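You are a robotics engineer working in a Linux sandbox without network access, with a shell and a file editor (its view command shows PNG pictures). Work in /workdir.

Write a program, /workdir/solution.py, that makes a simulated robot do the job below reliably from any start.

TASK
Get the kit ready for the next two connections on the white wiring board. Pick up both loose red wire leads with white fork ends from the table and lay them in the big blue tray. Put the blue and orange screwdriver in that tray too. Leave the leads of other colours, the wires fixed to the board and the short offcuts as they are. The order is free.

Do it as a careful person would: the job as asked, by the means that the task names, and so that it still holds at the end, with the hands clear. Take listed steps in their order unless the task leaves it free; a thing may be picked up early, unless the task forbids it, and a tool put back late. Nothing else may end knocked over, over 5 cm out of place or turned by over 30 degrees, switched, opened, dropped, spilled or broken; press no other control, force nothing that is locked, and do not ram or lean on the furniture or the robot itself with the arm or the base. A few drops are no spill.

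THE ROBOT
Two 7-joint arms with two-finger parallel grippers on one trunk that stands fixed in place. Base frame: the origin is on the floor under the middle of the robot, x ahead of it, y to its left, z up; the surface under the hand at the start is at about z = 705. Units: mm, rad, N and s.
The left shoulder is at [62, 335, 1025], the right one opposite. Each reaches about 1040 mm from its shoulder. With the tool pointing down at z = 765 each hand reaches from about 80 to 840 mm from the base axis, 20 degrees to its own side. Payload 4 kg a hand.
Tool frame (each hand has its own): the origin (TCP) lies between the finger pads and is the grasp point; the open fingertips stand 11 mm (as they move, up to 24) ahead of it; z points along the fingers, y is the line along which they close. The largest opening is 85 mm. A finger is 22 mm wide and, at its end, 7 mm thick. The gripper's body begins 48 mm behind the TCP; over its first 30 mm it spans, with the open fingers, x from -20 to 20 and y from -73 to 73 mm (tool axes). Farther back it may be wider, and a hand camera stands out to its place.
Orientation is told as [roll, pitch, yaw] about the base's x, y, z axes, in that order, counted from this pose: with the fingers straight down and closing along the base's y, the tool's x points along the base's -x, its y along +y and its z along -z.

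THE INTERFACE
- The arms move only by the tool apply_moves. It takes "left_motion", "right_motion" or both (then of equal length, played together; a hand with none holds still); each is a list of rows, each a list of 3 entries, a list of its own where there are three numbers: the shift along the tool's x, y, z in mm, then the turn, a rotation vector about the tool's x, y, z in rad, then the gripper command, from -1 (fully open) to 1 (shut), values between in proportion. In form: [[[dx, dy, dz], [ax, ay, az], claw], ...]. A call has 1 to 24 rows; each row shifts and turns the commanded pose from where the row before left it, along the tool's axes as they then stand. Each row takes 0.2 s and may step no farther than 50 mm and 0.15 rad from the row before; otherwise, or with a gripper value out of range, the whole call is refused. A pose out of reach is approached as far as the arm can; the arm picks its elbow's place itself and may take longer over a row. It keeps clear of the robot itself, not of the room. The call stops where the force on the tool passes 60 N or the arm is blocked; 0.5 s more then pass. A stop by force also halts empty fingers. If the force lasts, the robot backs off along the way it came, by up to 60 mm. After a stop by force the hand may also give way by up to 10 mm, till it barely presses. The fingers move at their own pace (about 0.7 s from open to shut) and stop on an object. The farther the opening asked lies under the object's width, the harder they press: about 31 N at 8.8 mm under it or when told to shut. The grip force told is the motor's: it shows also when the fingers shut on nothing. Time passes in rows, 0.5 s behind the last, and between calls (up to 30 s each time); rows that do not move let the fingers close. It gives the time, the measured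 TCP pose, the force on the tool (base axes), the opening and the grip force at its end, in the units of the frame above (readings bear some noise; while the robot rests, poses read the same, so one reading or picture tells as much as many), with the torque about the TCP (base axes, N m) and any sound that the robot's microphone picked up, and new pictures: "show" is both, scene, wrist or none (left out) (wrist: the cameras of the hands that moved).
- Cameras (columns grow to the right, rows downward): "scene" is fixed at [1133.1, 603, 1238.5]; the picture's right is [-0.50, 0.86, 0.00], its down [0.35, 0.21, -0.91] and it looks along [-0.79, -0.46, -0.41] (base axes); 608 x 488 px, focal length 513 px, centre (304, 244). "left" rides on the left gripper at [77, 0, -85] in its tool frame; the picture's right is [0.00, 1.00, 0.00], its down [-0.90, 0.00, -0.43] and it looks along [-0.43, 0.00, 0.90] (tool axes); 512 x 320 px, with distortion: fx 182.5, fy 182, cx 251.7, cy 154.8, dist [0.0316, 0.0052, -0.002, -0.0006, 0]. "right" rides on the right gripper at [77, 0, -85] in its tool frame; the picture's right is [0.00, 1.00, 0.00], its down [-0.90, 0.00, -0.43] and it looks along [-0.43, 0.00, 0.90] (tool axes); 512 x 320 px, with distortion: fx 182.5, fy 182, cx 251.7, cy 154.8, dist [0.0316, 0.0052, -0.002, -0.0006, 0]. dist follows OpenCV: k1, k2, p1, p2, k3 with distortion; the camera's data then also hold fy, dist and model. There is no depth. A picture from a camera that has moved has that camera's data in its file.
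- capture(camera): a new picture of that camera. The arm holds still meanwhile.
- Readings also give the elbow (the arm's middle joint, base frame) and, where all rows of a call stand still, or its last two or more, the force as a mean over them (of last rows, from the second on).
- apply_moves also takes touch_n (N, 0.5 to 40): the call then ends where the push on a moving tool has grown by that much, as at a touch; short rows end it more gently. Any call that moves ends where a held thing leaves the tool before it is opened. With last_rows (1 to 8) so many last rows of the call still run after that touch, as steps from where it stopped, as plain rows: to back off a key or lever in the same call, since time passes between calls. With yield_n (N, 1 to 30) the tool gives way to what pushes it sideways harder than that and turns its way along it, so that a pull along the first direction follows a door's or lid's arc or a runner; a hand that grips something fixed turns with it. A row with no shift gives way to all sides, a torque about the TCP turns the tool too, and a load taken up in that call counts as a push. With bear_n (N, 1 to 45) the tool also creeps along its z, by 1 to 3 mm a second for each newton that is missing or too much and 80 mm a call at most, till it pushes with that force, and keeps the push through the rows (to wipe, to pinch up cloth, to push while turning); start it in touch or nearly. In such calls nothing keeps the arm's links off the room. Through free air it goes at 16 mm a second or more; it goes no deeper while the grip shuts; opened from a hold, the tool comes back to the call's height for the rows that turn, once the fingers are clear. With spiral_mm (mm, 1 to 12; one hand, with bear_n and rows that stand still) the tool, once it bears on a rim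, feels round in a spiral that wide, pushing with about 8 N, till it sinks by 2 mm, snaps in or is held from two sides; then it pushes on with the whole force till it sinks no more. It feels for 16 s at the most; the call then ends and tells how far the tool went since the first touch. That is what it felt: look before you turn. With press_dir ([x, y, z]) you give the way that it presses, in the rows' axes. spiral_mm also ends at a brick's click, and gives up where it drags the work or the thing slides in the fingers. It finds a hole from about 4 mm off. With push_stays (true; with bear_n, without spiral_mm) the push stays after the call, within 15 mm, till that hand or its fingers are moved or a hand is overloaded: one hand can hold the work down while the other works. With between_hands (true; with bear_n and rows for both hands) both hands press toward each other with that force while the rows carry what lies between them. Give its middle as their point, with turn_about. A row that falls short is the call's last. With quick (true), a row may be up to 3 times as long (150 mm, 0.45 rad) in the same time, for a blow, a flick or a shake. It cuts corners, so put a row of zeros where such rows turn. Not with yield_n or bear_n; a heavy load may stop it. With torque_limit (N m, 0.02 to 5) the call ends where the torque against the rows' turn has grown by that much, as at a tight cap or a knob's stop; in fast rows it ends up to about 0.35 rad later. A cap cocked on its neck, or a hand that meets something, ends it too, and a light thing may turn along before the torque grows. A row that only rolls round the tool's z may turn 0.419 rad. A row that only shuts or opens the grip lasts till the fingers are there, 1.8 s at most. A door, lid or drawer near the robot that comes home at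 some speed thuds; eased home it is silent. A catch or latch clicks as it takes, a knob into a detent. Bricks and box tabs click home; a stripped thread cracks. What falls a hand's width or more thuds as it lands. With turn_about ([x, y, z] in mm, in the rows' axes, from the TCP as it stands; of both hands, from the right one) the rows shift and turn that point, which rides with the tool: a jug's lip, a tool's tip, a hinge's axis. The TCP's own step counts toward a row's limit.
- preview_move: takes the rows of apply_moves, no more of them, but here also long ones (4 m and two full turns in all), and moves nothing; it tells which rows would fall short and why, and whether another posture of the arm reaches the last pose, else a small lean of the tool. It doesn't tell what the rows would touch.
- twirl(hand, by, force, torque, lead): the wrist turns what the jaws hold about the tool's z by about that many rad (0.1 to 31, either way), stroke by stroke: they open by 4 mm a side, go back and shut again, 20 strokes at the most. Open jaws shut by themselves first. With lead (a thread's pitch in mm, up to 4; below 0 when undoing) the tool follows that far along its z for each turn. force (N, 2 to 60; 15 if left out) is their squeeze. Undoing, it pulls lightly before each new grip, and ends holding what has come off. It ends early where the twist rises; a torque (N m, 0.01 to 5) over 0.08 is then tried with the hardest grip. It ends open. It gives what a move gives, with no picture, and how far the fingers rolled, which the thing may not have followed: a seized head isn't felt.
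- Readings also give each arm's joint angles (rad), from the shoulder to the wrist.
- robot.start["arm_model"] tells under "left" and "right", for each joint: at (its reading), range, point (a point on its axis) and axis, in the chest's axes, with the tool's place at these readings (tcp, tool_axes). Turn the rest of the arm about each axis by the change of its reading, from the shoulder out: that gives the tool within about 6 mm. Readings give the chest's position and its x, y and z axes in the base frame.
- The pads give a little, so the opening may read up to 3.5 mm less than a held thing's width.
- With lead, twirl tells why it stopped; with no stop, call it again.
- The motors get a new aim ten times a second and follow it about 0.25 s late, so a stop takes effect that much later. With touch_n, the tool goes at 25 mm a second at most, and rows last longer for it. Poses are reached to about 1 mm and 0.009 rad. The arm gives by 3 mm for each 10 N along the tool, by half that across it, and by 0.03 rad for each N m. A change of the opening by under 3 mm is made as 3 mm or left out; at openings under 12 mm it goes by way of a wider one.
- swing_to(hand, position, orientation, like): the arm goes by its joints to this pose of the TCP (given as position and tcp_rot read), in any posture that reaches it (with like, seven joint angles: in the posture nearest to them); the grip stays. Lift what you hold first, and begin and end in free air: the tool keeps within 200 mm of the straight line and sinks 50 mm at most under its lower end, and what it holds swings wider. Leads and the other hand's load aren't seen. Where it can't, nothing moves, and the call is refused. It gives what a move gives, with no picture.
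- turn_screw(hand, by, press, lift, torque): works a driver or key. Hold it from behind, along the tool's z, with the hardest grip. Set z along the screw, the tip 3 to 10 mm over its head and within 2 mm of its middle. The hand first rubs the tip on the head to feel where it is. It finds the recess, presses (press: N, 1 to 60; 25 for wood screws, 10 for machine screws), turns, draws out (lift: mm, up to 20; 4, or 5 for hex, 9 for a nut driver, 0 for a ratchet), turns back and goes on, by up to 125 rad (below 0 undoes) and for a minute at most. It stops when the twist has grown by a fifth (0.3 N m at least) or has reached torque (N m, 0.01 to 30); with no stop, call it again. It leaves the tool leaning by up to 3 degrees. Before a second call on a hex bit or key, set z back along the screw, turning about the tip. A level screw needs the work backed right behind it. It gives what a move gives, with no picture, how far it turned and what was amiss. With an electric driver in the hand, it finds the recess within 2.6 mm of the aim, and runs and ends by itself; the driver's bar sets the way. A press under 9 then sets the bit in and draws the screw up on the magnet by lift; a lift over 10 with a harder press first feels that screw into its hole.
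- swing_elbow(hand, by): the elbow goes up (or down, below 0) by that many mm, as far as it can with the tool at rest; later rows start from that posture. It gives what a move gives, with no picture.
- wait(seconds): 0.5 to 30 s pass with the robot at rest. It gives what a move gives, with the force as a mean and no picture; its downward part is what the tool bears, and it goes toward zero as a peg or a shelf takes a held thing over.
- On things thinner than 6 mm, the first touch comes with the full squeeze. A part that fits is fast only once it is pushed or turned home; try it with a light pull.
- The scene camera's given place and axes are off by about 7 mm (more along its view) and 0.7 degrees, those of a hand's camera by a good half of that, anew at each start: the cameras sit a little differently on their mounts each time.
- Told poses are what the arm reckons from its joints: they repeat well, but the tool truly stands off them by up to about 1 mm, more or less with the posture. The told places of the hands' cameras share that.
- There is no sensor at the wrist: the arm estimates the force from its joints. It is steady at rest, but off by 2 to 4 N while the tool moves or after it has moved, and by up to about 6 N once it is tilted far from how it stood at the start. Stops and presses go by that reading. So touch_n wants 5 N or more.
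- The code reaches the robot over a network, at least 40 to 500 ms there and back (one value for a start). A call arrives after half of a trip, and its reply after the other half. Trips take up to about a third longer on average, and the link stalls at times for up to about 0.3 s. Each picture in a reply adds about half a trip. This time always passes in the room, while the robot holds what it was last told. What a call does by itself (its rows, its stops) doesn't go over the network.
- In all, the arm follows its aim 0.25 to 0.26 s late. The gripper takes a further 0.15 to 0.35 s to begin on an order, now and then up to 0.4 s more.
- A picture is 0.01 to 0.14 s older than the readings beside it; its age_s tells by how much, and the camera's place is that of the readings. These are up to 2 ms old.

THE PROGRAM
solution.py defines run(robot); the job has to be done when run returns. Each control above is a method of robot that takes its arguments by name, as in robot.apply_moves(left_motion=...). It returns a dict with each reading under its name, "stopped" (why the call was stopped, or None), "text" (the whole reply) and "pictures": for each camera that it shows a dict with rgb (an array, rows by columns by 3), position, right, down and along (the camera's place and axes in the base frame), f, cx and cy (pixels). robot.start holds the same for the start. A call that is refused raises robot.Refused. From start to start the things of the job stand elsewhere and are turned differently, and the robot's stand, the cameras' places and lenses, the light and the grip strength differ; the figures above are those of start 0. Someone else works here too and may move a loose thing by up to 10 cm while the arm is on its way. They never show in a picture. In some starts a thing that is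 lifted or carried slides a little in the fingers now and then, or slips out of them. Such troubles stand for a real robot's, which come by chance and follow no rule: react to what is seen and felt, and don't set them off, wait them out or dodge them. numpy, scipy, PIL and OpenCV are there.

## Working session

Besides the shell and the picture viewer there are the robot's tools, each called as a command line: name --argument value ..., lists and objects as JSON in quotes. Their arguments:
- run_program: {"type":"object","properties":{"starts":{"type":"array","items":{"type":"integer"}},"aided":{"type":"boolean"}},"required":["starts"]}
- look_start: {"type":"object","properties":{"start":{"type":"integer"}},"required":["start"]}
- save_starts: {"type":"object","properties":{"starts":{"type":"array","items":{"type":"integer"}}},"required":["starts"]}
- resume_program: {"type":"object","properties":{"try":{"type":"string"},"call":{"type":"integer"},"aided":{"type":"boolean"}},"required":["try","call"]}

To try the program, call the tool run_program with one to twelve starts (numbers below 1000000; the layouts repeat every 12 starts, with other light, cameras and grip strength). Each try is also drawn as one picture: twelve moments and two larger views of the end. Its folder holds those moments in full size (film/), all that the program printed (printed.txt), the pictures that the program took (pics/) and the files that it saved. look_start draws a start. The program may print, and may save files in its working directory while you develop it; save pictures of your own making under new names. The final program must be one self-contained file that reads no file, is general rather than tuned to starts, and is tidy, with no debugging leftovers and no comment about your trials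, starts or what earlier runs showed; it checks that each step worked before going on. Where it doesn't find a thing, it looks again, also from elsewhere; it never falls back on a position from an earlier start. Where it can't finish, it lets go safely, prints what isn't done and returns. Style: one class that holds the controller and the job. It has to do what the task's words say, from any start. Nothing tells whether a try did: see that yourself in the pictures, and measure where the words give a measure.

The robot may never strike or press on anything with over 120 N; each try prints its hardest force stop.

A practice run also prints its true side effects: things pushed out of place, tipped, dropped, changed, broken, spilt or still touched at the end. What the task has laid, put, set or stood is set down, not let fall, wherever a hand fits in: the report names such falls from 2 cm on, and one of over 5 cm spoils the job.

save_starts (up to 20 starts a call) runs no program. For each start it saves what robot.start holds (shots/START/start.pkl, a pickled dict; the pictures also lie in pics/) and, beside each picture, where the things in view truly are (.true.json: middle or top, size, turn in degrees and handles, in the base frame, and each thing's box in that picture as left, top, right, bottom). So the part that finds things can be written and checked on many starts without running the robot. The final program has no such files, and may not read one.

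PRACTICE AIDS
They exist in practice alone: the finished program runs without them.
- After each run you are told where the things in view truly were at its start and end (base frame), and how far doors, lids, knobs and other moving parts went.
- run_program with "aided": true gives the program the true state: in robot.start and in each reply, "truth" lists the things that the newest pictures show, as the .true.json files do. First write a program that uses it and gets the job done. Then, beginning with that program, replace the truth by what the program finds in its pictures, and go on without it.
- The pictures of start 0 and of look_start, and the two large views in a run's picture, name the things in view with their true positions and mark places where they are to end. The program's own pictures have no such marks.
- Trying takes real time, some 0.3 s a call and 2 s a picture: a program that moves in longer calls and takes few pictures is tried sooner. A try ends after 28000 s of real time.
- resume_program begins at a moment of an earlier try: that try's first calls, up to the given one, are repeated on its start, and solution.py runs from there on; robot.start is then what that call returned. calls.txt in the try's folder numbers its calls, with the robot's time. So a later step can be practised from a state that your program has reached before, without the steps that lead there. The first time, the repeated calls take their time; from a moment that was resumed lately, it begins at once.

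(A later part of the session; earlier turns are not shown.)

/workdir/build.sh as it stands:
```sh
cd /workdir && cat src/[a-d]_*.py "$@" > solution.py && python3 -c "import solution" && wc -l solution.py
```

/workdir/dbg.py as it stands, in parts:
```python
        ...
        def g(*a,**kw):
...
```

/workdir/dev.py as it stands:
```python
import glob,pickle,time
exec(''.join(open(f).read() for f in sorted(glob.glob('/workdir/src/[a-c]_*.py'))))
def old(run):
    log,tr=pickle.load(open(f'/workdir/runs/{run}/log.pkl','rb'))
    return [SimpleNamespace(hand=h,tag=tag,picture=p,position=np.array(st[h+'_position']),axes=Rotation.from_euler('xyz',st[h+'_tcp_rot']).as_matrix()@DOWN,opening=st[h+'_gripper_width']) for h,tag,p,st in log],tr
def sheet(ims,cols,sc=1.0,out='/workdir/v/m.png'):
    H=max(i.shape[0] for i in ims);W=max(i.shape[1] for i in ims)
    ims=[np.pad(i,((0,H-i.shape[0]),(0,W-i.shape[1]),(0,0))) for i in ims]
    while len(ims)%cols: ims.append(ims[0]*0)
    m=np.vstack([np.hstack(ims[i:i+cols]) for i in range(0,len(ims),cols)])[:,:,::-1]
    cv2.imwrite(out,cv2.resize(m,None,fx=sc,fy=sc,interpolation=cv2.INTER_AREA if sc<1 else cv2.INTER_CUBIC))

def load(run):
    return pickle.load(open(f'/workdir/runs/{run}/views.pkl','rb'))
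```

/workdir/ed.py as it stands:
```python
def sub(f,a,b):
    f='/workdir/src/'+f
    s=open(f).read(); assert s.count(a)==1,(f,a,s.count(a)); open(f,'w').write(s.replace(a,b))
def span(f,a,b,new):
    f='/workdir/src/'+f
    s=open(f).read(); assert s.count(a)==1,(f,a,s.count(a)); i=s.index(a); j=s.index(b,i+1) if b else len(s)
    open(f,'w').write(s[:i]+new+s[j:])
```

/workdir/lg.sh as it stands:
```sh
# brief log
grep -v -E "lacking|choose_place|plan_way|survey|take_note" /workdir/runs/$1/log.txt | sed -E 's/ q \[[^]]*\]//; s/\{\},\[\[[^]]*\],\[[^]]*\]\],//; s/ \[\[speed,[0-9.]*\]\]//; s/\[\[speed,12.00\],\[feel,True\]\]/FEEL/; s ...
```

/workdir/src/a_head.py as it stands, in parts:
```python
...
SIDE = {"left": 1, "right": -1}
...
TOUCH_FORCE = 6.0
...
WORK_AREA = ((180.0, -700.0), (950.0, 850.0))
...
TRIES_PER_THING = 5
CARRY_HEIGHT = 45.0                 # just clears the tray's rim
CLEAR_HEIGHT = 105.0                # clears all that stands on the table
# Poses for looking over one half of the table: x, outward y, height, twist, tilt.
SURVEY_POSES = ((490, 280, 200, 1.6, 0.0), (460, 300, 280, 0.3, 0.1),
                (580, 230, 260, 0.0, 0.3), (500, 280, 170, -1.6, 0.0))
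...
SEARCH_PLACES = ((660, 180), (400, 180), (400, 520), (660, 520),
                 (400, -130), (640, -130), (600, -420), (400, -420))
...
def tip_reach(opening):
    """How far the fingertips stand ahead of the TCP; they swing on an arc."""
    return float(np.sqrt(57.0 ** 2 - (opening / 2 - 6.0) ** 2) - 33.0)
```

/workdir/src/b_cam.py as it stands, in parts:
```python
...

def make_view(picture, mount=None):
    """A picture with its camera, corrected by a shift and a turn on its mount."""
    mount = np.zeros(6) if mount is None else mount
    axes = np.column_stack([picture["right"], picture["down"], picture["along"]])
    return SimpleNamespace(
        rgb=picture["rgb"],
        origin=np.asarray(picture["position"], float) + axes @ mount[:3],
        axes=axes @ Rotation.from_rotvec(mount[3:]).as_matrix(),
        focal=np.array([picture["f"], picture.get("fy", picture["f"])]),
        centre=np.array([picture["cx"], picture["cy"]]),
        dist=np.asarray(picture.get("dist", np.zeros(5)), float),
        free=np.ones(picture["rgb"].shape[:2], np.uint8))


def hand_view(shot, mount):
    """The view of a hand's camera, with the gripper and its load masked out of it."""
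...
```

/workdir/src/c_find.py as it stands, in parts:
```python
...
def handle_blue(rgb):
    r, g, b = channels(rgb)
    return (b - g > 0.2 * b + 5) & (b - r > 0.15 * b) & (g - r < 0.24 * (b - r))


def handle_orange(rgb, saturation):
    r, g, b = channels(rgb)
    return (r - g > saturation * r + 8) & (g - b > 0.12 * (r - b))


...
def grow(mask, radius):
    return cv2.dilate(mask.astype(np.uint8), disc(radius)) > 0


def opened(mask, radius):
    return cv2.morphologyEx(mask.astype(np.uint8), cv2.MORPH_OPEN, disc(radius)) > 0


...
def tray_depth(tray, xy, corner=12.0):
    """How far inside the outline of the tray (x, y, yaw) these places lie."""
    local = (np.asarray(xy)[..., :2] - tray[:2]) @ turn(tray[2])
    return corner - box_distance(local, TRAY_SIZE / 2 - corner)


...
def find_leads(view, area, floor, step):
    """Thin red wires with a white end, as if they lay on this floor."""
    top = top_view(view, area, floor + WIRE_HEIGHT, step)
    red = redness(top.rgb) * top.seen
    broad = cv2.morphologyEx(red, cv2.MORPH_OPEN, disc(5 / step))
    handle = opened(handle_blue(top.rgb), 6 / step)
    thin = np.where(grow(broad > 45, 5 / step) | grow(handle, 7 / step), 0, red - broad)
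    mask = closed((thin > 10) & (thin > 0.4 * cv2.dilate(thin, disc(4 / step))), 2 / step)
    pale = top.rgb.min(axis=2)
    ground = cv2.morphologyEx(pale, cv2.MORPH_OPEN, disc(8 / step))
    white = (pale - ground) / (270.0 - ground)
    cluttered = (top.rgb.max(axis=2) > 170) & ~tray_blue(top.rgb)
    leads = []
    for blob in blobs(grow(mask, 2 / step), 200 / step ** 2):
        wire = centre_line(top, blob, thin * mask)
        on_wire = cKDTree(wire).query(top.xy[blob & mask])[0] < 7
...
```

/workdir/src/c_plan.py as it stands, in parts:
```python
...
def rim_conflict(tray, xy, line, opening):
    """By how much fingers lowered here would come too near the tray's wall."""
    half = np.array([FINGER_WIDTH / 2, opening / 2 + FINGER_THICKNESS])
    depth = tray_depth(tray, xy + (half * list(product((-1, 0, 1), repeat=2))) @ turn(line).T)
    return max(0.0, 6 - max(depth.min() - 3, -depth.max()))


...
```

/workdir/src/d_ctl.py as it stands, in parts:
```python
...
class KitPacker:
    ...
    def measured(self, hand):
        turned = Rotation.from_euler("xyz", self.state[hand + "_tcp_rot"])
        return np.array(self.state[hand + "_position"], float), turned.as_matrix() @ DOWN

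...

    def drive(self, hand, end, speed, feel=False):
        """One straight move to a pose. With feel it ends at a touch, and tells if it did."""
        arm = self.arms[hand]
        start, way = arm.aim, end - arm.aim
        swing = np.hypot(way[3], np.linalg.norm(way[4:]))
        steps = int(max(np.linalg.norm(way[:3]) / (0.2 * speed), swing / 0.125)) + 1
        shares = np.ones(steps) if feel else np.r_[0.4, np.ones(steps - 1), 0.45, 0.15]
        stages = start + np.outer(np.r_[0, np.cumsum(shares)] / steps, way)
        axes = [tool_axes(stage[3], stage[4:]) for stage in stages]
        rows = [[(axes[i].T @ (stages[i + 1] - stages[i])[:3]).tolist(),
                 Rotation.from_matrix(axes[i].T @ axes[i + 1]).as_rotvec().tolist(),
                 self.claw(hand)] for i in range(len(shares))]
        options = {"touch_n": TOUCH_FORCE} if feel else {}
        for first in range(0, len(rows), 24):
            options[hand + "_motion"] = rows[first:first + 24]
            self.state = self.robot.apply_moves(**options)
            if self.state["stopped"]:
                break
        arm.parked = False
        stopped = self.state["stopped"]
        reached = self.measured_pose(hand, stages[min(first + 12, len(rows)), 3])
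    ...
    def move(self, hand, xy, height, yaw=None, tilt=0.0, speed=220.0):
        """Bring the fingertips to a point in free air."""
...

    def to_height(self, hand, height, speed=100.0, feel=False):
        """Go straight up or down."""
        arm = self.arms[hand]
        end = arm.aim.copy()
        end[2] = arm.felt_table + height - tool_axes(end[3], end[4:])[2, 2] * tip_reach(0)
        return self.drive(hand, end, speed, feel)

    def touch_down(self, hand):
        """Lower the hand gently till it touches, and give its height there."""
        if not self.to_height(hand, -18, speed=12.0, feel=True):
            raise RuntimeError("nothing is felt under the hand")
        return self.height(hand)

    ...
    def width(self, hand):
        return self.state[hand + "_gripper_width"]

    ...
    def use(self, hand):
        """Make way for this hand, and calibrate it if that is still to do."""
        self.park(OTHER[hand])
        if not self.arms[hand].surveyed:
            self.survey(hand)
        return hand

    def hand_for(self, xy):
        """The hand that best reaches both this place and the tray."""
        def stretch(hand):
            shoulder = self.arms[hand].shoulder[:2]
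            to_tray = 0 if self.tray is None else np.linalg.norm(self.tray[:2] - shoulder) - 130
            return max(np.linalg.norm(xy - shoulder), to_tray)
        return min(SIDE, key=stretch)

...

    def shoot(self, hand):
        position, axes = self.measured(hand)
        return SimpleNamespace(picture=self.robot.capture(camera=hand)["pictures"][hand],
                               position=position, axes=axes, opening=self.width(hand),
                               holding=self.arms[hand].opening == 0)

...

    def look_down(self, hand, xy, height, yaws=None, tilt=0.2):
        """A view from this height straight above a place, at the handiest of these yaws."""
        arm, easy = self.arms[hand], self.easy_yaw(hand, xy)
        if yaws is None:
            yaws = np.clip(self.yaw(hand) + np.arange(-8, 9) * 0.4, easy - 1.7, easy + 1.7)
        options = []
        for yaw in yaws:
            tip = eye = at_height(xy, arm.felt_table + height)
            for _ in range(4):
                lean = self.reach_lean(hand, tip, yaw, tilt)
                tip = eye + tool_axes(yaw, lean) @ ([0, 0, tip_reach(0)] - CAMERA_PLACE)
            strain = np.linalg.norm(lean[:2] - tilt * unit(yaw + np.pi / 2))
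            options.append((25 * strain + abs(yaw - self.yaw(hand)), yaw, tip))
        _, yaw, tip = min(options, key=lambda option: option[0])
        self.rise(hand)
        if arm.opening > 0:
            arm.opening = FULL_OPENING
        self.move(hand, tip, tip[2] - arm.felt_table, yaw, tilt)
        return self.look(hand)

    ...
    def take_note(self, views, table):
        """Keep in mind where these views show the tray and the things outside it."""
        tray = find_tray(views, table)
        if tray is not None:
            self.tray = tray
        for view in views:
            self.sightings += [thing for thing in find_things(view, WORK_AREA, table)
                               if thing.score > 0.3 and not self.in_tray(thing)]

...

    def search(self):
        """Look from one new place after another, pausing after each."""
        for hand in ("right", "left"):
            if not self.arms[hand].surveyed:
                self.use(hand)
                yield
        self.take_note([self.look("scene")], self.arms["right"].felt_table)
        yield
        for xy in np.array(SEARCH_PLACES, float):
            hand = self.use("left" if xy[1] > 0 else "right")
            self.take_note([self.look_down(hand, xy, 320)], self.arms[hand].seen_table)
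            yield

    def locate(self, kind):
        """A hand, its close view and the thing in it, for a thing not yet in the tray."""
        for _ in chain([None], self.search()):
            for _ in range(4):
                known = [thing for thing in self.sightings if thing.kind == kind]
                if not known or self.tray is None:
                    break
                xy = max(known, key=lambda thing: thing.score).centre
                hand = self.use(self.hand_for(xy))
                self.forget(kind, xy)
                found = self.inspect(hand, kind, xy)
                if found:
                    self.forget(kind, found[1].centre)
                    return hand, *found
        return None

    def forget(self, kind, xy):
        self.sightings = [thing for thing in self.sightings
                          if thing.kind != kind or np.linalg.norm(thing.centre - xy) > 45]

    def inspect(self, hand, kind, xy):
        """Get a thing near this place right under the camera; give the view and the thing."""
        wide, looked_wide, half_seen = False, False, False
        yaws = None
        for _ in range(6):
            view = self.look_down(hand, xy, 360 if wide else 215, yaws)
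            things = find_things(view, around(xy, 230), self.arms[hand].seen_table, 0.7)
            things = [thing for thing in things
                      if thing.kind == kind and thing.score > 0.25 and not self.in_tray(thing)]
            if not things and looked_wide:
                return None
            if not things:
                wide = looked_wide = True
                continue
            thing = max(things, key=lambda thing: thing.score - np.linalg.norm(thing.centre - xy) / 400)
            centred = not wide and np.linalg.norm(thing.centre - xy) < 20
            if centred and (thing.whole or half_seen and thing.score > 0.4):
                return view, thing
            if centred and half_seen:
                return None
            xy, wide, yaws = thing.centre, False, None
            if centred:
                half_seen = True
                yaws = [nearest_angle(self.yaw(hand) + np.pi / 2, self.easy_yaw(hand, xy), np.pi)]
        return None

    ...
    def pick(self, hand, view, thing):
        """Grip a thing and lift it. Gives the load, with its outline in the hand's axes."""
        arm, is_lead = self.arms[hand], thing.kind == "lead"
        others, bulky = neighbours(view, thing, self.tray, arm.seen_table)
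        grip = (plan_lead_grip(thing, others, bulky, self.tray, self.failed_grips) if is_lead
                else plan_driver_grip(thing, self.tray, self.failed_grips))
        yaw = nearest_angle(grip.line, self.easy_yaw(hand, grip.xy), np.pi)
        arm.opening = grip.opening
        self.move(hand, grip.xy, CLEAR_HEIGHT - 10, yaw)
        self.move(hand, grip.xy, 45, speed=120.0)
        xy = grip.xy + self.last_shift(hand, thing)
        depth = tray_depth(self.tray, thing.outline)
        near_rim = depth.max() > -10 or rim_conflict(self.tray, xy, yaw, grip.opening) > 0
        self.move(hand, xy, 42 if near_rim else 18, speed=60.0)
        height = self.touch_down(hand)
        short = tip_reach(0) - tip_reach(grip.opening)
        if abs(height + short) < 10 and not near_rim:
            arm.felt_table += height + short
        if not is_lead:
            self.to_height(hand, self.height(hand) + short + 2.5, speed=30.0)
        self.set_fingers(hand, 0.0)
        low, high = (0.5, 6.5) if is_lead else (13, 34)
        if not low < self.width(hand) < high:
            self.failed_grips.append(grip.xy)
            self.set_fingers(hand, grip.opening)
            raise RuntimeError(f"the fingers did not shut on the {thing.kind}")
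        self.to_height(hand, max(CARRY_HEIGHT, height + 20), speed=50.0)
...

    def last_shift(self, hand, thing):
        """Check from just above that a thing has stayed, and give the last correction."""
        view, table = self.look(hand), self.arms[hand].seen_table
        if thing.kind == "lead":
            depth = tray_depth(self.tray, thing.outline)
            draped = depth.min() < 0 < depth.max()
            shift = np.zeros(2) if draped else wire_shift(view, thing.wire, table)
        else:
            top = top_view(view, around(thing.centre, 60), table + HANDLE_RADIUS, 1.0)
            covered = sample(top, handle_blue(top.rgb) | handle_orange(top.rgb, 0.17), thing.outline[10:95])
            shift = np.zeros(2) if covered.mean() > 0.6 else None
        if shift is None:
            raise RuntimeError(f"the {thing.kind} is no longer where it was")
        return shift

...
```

```bash
cd /workdir && cat > t5.py <<'EOF'
from dev import *
def cast(rgb):
    px=cv2.GaussianBlur(rgb.astype(np.float32),(0,0),2)[::3,::3].reshape(-1,3)
    px=px[(px.min(axis=1)>12)&(px.max(axis=1)<100)&(px.max(axis=1)<1.7*px.min(axis=1))]
    return np.median(px/px[:,1:2],axis=0)[::2].round(2).tolist()
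f=lambda c:f'{c[0]:.2f},{c[1]:.2f}'
for i in range(20):
    st=pickle.load(open(f'shots/{i}/start.pkl','rb'))
    print(i,[(k[0],f(cast(p['rgb']))) for k,p in st['pictures'].items()])
views,arms,tray,cont=load('008_start31')
for cam in ('left','right','scene'):
    print(cam,[f(cast(v.rgb)) for t,c,v in views if c==cam][:24])
EOF
python3 t5.py; ls runs/008_start31/pics | head -5
```

```text
0 [('s', '1.06,0.98'), ('r', '1.03,1.02'), ('l', '1.03,1.00')]
1 [('s', '1.03,1.01'), ('r', '0.99,1.01'), ('l', '0.97,1.07')]
2 [('s', '1.01,1.04'), ('r', '1.05,0.95'), ('l', '1.07,0.97')]
3 [('s', '1.06,0.95'), ('r', '1.05,0.96'), ('l', '1.03,0.94')]
4 [('s', '1.07,0.99'), ('r', '1.04,0.99'), ('l', '1.07,0.97')]
5 [('s', '1.00,1.07'), ('r', '1.02,1.03'), ('l', '1.05,0.97')]
6 [('s', '0.99,0.99'), ('r', '1.01,0.97'), ('l', '0.95,1.01')]
7 [('s', '1.05,0.98'), ('r', '1.05,0.98'), ('l', '1.04,0.99')]
8 [('s', '1.03,0.94'), ('r', '1.06,0.90'), ('l', '1.03,0.95')]
9 [('s', '1.11,0.94'), ('r', '1.08,0.92'), ('l', '1.07,0.91')]
10 [('s', '0.97,1.00'), ('r', '1.06,0.97'), ('l', '1.03,0.95')]
11 [('s', '1.04,0.93'), ('r', '1.07,0.89'), ('l', '1.05,0.93')]
12 [('s', '1.07,0.91'), ('r', '1.06,0.92'), ('l', '1.07,0.88')]
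13 [('s', '1.04,1.01'), ('r', '1.10,0.95'), ('l', '1.07,0.96')]
14 [('s', '1.02,0.95'), ('r', '1.06,0.94'), ('l', '1.04,0.94')]
15 [('s', '1.01,1.03'), ('r', '0.98,1.02'), ('l', '0.99,1.00')]
16 [('s', '1.01,0.96'), ('r', '1.02,0.92'), ('l', '0.98,0.98')]
17 [('s', '1.00,1.04'), ('r', '0.94,1.06'), ('l', '1.01,1.02')]
18 [('s', '0.97,1.02'), ('r', '0.99,1.00'), ('l', '0.94,1.06')]
19 [('s', '1.02,1.01'), ('r', '1.01,1.02'), ('l', '1.01,1.00')]
left ['0.84,1.13', '0.84,1.12', '0.83,1.13', '0.85,1.13', '0.85,1.15', '0.85,1.14', '0.84,1.10', '0.85,1.13', '0.85,1.12', '0.84,1.12', '0.85,1.13', '0.85,1.14', '0.85,1.15', '0.84,1.10', '0.84,1.11', '0.85,1.13', '0.84,1.17', '0.85,1.14', '0.84,1.11', '0.85,1.11', '0.85,1.12', '0.84,1.16', '0.85,1.14', '0.84,1.10']
right ['1.01,1.00', '1.01,1.00', '1.01,1.04', '1.02,1.03', '1.02,1.01', '1.02,1.01', '1.02,1.01', '1.02,1.01', '1.02,1.02', '1.03,1.02', '1.02,1.02', '1.02,1.01', '1.04,1.01', '1.04,1.01', '1.03,1.01', '1.04,1.01', '1.03,1.01']
scene ['0.98,1.01', '0.98,1.01', '0.98,1.01', '0.98,1.01', '0.98,1.01', '0.98,1.01', '0.98,1.01', '0.98,1.01', '0.98,1.01', '0.98,1.01', '0.98,1.01']
000_left.json
000_left.png
000_right.json
000_right.png
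000_scene.json
```

save_starts --starts '[41,42,43,44,45,46,47,48,49,50,51,52,53,54,55,56,57,58,59,60]'

```text
shots/41: start.pkl, pics/000_scene.true.json, pics/000_right.true.json, pics/000_left.true.json
shots/42: start.pkl, pics/000_scene.true.json, pics/000_right.true.json, pics/000_left.true.json
shots/43: start.pkl, pics/000_scene.true.json, pics/000_right.true.json, pics/000_left.true.json
shots/44: start.pkl, pics/000_scene.true.json, pics/000_right.true.json, pics/000_left.true.json
shots/45: start.pkl, pics/000_scene.true.json, pics/000_right.true.json, pics/000_left.true.json
shots/46: start.pkl, pics/000_scene.true.json, pics/000_right.true.json, pics/000_left.true.json
shots/47: start.pkl, pics/000_scene.true.json, pics/000_right.true.json, pics/000_left.true.json
shots/48: start.pkl, pics/000_scene.true.json, pics/000_right.true.json, pics/000_left.true.json
shots/49: start.pkl, pics/000_scene.true.json, pics/000_right.true.json, pics/000_left.true.json
shots/50: start.pkl, pics/000_scene.true.json, pics/000_right.true.json, pics/000_left.true.json
shots/51: start.pkl, pics/000_scene.true.json, pics/000_right.true.json, pics/000_left.true.json
shots/52: start.pkl, pics/000_scene.true.json, pics/000_right.true.json, pics/000_left.true.json
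shots/53: start.pkl, pics/000_scene.true.json, pics/000_right.true.json, pics/000_left.true.json
shots/54: start.pkl, pics/000_scene.true.json, pics/000_right.true.json, pics/000_left.true.json
shots/55: start.pkl, pics/000_scene.true.json, pics/000_right.true.json, pics/000_left.true.json
shots/56: start.pkl, pics/000_scene.true.json, pics/000_right.true.json, pics/000_left.true.json
shots/57: start.pkl, pics/000_scene.true.json, pics/000_right.true.json, pics/000_left.true.json
shots/58: start.pkl, pics/000_scene.true.json, pics/000_right.true.json, pics/000_left.true.json
shots/59: start.pkl, pics/000_scene.true.json, pics/000_right.true.json, pics/000_left.true.json
shots/60: start.pkl, pics/000_scene.true.json, pics/000_right.true.json, pics/000_left.true.json
```

save_starts --starts '[61,62,63,64,65,66,67,68,69,70,71,72,73,74,75,76,77,78,79,80]'

```text
shots/61: start.pkl, pics/000_scene.true.json, pics/000_right.true.json, pics/000_left.true.json
shots/62: start.pkl, pics/000_scene.true.json, pics/000_right.true.json, pics/000_left.true.json
shots/63: start.pkl, pics/000_scene.true.json, pics/000_right.true.json, pics/000_left.true.json
shots/64: start.pkl, pics/000_scene.true.json, pics/000_right.true.json, pics/000_left.true.json
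shots/65: start.pkl, pics/000_scene.true.json, pics/000_right.true.json, pics/000_left.true.json
shots/66: start.pkl, pics/000_scene.true.json, pics/000_right.true.json, pics/000_left.true.json
shots/67: start.pkl, pics/000_scene.true.json, pics/000_right.true.json, pics/000_left.true.json
shots/68: start.pkl, pics/000_scene.true.json, pics/000_right.true.json, pics/000_left.true.json
shots/69: start.pkl, pics/000_scene.true.json, pics/000_right.true.json, pics/000_left.true.json
shots/70: start.pkl, pics/000_scene.true.json, pics/000_right.true.json, pics/000_left.true.json
shots/71: start.pkl, pics/000_scene.true.json, pics/000_right.true.json, pics/000_left.true.json
shots/72: start.pkl, pics/000_scene.true.json, pics/000_right.true.json, pics/000_left.true.json
shots/73: start.pkl, pics/000_scene.true.json, pics/000_right.true.json, pics/000_left.true.json
shots/74: start.pkl, pics/000_scene.true.json, pics/000_right.true.json, pics/000_left.true.json
shots/75: start.pkl, pics/000_scene.true.json, pics/000_right.true.json, pics/000_left.true.json
shots/76: start.pkl, pics/000_scene.true.json, pics/000_right.true.json, pics/000_left.true.json
shots/77: start.pkl, pics/000_scene.true.json, pics/000_right.true.json, pics/000_left.true.json
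shots/78: start.pkl, pics/000_scene.true.json, pics/000_right.true.json, pics/000_left.true.json
shots/79: start.pkl, pics/000_scene.true.json, pics/000_right.true.json, pics/000_left.true.json
shots/80: start.pkl, pics/000_scene.true.json, pics/000_right.true.json, pics/000_left.true.json
```

save_starts --starts '[81,82,83,84,85,86,87,88,89,90,91,92,93,94,95,96,97,98,99,100]'

```text
shots/81: start.pkl, pics/000_scene.true.json, pics/000_right.true.json, pics/000_left.true.json
shots/82: start.pkl, pics/000_scene.true.json, pics/000_right.true.json, pics/000_left.true.json
shots/83: start.pkl, pics/000_scene.true.json, pics/000_right.true.json, pics/000_left.true.json
shots/84: start.pkl, pics/000_scene.true.json, pics/000_right.true.json, pics/000_left.true.json
shots/85: start.pkl, pics/000_scene.true.json, pics/000_right.true.json, pics/000_left.true.json
shots/86: start.pkl, pics/000_scene.true.json, pics/000_right.true.json, pics/000_left.true.json
shots/87: start.pkl, pics/000_scene.true.json, pics/000_right.true.json, pics/000_left.true.json
shots/88: start.pkl, pics/000_scene.true.json, pics/000_right.true.json, pics/000_left.true.json
shots/89: start.pkl, pics/000_scene.true.json, pics/000_right.true.json, pics/000_left.true.json
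shots/90: start.pkl, pics/000_scene.true.json, pics/000_right.true.json, pics/000_left.true.json
shots/91: start.pkl, pics/000_scene.true.json, pics/000_right.true.json, pics/000_left.true.json
shots/92: start.pkl, pics/000_scene.true.json, pics/000_right.true.json, pics/000_left.true.json
shots/93: start.pkl, pics/000_scene.true.json, pics/000_right.true.json, pics/000_left.true.json
shots/94: start.pkl, pics/000_scene.true.json, pics/000_right.true.json, pics/000_left.true.json
shots/95: start.pkl, pics/000_scene.true.json, pics/000_right.true.json, pics/000_left.true.json
shots/96: start.pkl, pics/000_scene.true.json, pics/000_right.true.json, pics/000_left.true.json
shots/97: start.pkl, pics/000_scene.true.json, pics/000_right.true.json, pics/000_left.true.json
shots/98: start.pkl, pics/000_scene.true.json, pics/000_right.true.json, pics/000_left.true.json
shots/99: start.pkl, pics/000_scene.true.json, pics/000_right.true.json, pics/000_left.true.json
shots/100: start.pkl, pics/000_scene.true.json, pics/000_right.true.json, pics/000_left.true.json
```

```bash
cd /workdir && cat > t5.py <<'EOF'
from dev import *
import os
def cast(rgb):
    px=cv2.GaussianBlur(rgb.astype(np.float32),(0,0),2)[::3,::3].reshape(-1,3)
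    px=px[(px.min(axis=1)>12)&(px.max(axis=1)<100)&(px.max(axis=1)<1.7*px.min(axis=1))]
    return np.median(px/px[:,1:2],axis=0)[::2]
rows=[];names=[];ims={}
for i in sorted(map(int,os.listdir('shots'))):
    st=pickle.load(open(f'shots/{i}/start.pkl','rb'))
    for k in ('left','right'):
        rgb=st['pictures'][k]['rgb']; g=rgb.mean(axis=2).astype(np.float32)
        hp=g-cv2.GaussianBlur(g,(0,0),1.5)
        gx=np.abs(cv2.Sobel(g,-1,1,0)); gs=np.abs(cv2.Sobel(cv2.GaussianBlur(g,(0,0),2),-1,1,0))
        rows.append([*cast(rgb),np.median(g),g.mean(),(rgb.max(axis=2)>250).mean(),np.median(np.abs(hp)),np.percentile(gx,99.5)/np.percentile(gs,99.5)]); names.append(f'{i}{k[0]}'); ims[names[-1]]=rgb
rows=np.array(rows); pick=[]
for j,n in enumerate('r b median mean clip noise sharp'.split()):
    o=np.argsort(rows[:,j]); print(n,np.median(rows[:,j]).round(2),[(names[i],round(float(rows[i,j]),2)) for i in (*o[:4],*o[-4:])])
    pick+=[names[o[0]],names[o[-1]]]
out=[]
for n in list(dict.fromkeys(pick))[:12]:
    im=ims[n].copy(); cv2.putText(im,n,(2,22),0,0.8,(0,255,0),2); out.append(im)
sheet(out,3,0.8)
EOF
python3 t5.py
```

```text
r 1.03 [('64r', 0.93), ('17r', 0.94), ('18l', 0.94), ('48r', 0.94), ('66r', 1.1), ('92r', 1.11), ('76r', 1.12), ('51r', 1.13)]
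b 0.96 [('12l', 0.88), ('59l', 0.88), ('11r', 0.89), ('54l', 0.89), ('57r', 1.06), ('18l', 1.06), ('1l', 1.07), ('75r', 1.09)]
median 56.5 [('92r', 39.0), ('60r', 39.67), ('65r', 40.67), ('44r', 40.67), ('50r', 76.0), ('2r', 77.0), ('10r', 79.67), ('86r', 90.0)]
mean 84.35 [('12r', 64.85), ('92r', 66.67), ('60r', 67.0), ('44r', 67.08), ('98r', 106.58), ('86r', 107.15), ('50r', 109.8), ('10r', 109.81)]
clip 0.02 [('12r', 0.0), ('13l', 0.0), ('13r', 0.0), ('15l', 0.0), ('52l', 0.13), ('48r', 0.14), ('82l', 0.14), ('98r', 0.19)]
noise 2.01 [('8r', 1.24), ('18r', 1.28), ('66r', 1.33), ('68r', 1.36), ('10r', 3.06), ('86r', 3.18), ('11r', 3.28), ('76r', 3.31)]
sharp 2.35 [('74l', 1.76), ('45l', 1.86), ('10l', 1.87), ('43r', 1.89), ('56r', 2.89), ('48r', 2.97), ('59r', 2.97), ('88r', 3.0)]
```

View /workdir/v/m.png

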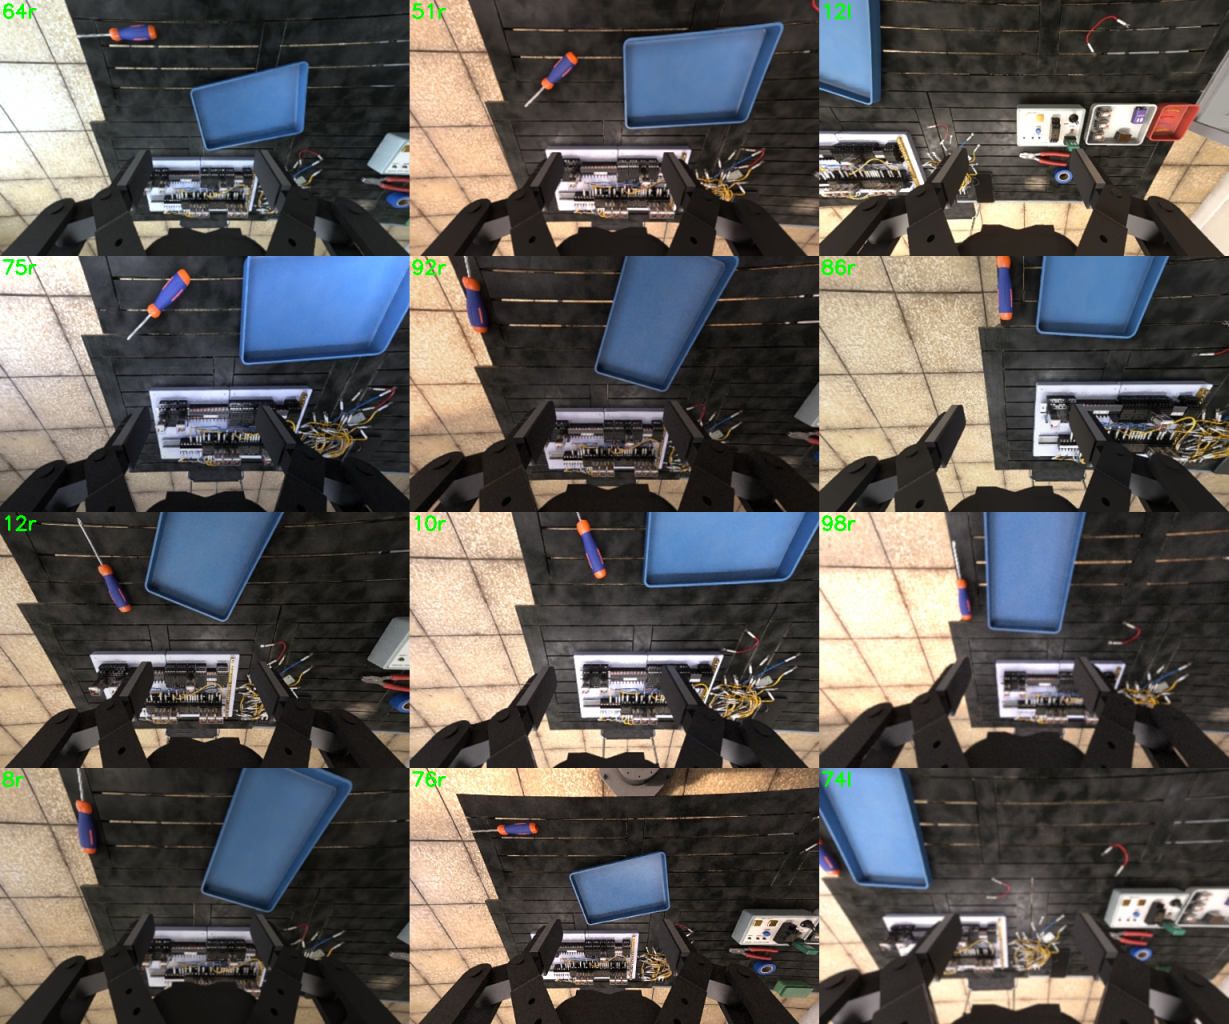

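```bash
cd /workdir && python3 - <<'EOF'
from ed import *
sub('b_cam.py','''def make_view(''','''def white_balanced(picture):
    """The picture without its colour cast, judged by the dark greys of table and gripper."""
    rgb = picture["rgb"].astype(np.float32)
    colours = cv2.GaussianBlur(rgb, (0, 0), 2)[::3, ::3].reshape(-1, 3)
    low, high = colours.min(axis=1), colours.max(axis=1)
    greys = colours[(low > 12) & (high < 110) & (high < 1.7 * low)]
    cast = np.median(greys / greys[:, 1:2], axis=0) if len(greys) > 200 else 1.0
    return {**picture, "rgb": np.clip(rgb / cast + 0.5, 0, 255).astype(np.uint8)}


def make_view(''')
sub('c_find.py','''    handle = opened(handle_blue(top.rgb), 6 / step)
    thin = np.where(grow(broad > 45, 5 / step) | grow(handle, 7 / step), 0, red - broad)
''','''    sleeve = opened(handle_blue(top.rgb), 6 / step)
    collar = opened(handle_orange(top.rgb, 0.1) & grow(sleeve, 26 / step), 4 / step)
    thin = np.where(grow((broad > 45) | collar, 5 / step) | grow(sleeve, 7 / step), 0, red - broad)
''')
span('d_ctl.py','    def shoot','    def look_down','''    def picture(self, camera):
        return white_balanced(self.robot.capture(camera=camera)["pictures"][camera])

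    def shoot(self, hand):
        position, axes = self.measured(hand)
        return SimpleNamespace(picture=self.picture(hand), position=position, axes=axes,
                               opening=self.width(hand), holding=self.arms[hand].opening == 0)

    def look(self, camera):
        if camera in SIDE:
            return hand_view(self.shoot(camera), self.arms[camera].mount)
        return make_view(self.picture(camera))

''')
sub('d_ctl.py','''    def drive(self, hand, end, speed, feel=False):
        """One straight move to a pose. With feel it ends at a touch, and tells if it did."""''','''    def drive(self, hand, end, speed, feel=None):
        """One straight move to a pose. With feel it ends at so hard a touch, and tells if it did."""''')
sub('d_ctl.py','''{"touch_n": TOUCH_FORCE}''','''{"touch_n": feel}''')
sub('d_ctl.py','''speed=100.0, feel=False)''','''speed=100.0, feel=None)''')
sub('d_ctl.py','''speed=12.0, feel=True)''','''speed=12.0, feel=TOUCH_FORCE)''')
span('d_ctl.py','''        self.move(hand, grip.xy, 45, speed=120.0)''','''        if not is_lead:''','''        self.shift_of(hand, thing)
        if self.to_height(hand, HOVER_HEIGHT, speed=24.0, feel=TOUCH_FORCE + 3):
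            self.failed_grips.append(grip.xy)
            raise RuntimeError("something is in the hand's way")
        xy = grip.xy + self.shift_of(hand, thing)
        near_rim = (tray_depth(self.tray, thing.outline).max() > -10
                    or rim_conflict(self.tray, xy, yaw, grip.opening) > 0)
        self.move(hand, xy, HOVER_HEIGHT, speed=60.0)
        height = self.touch_down(hand)
        short = tip_reach(0) - tip_reach(grip.opening)
        if not near_rim:
            if height + short > 12:
                self.failed_grips.append(grip.xy)
                raise RuntimeError("the fingers did not get down to the table")
            arm.felt_table += height + short
''')
sub('d_ctl.py','''    def last_shift(self, hand, thing):
        """Check from just above that a thing has stayed, and give the last correction."""''','''    def shift_of(self, hand, thing):
        """Check from above that a thing lies where it was seen, and give the small correction."""''')
sub('a_head.py','''CARRY_HEIGHT =''','''HOVER_HEIGHT = 42.0                 # for the last look before a grip
CARRY_HEIGHT =''')
sub('a_head.py','''(460, 300, 280, 0.3, 0.1)''','''(430, 370, 280, 0.3, 0.0)''')
sub('d_ctl.py','''half_seen and thing.score > 0.4)''','''half_seen and thing.score > 0.4 and thing.amount > 0.7)''')
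span('d_ctl.py','    def search','    def forget','''    def search(self):
        """Look from one new place after another.

        Before each, gives the least score of the sightings that are worth a close look by then.
        """
        for hand in ("right", "left"):
            if not self.arms[hand].surveyed:
                yield SURE
                self.use(hand)
        yield SURE
        self.take_note([self.look("scene")], self.arms["right"].felt_table)
        for xy in np.array(SEARCH_PLACES, float):
            yield SURE
            hand = self.use("left" if xy[1] > 0 else "right")
            self.take_note([self.look_down(hand, xy, 320)], self.arms[hand].seen_table)
        yield DOUBTFUL

    def locate(self, kind):
        """A hand, its close view and the thing in it, for a thing not yet in the tray."""
        for least in self.search():
            while self.tray is not None:
                known = [thing for thing in self.sightings if thing.kind == kind and thing.score > least]
                if not known:
                    break
                xy = max(known, key=lambda thing: thing.score).centre
                hand = self.use(self.hand_for(xy))
                self.forget(kind, xy)
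                found = self.inspect(hand, kind, xy)
                if found:
                    self.forget(kind, found[1].centre)
                    return hand, *found
        return None

''')
sub('d_ctl.py','''if thing.score > 0.3 and''','''if thing.score > DOUBTFUL and''')
sub('d_ctl.py','''thing.score > 0.25 and''','''thing.score > DOUBTFUL and''')
sub('a_head.py','''HOVER_HEIGHT =''','''SURE, DOUBTFUL = 0.65, 0.28          # scores of a sighting
HOVER_HEIGHT =''')
EOF
sed -i 's/last_shift/shift_of/' dbg.py; sed -i 's/\\\[feel,True\\\]/\\[feel,6.00\\]/' lg.sh
cat > t6.py <<'EOF'
from dev import *
import os,sys
from multiprocessing import Pool
def job(run):
    views,arms,tray,cont=load(run); out=[]
    for i,(t,c,v) in enumerate(views[:40]):
        v.rgb=white_balanced({'rgb':v.rgb})['rgb']
        for th in find_leads(v,WORK_AREA,705,1.0):
            if th.score>0.28 and th.centre[0]>690 and th.centre[1]<-20: out.append((i,th.centre.round().astype(int).tolist(),round(float(th.score),2),round(float(th.amount),2),th.whole))
    return run,out
for r in Pool(4).map(job,[r for r in sorted(os.listdir('runs')) if r>='006']): 
    if r[1]: print(r[0],max(x[2] for x in r[1]),max(x[3] for x in r[1]),sum(x[4] for x in r[1]),len(r[1]))
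EOF
nproc; python3 t6.py; bash build.sh dbg.py
```

```text
2
006_start11 0.99 1.27 2 4
007_start24 0.94 1.36 1 5
007_start25 0.5 1.29 0 2
007_start27 0.49 1.24 0 2
007_start29 0.5 1.27 0 2
008_start31 0.43 0.44 0 6
008_start32 0.5 1.24 0 3
008_start37 0.5 1.26 1 3
1125 solution.py
```

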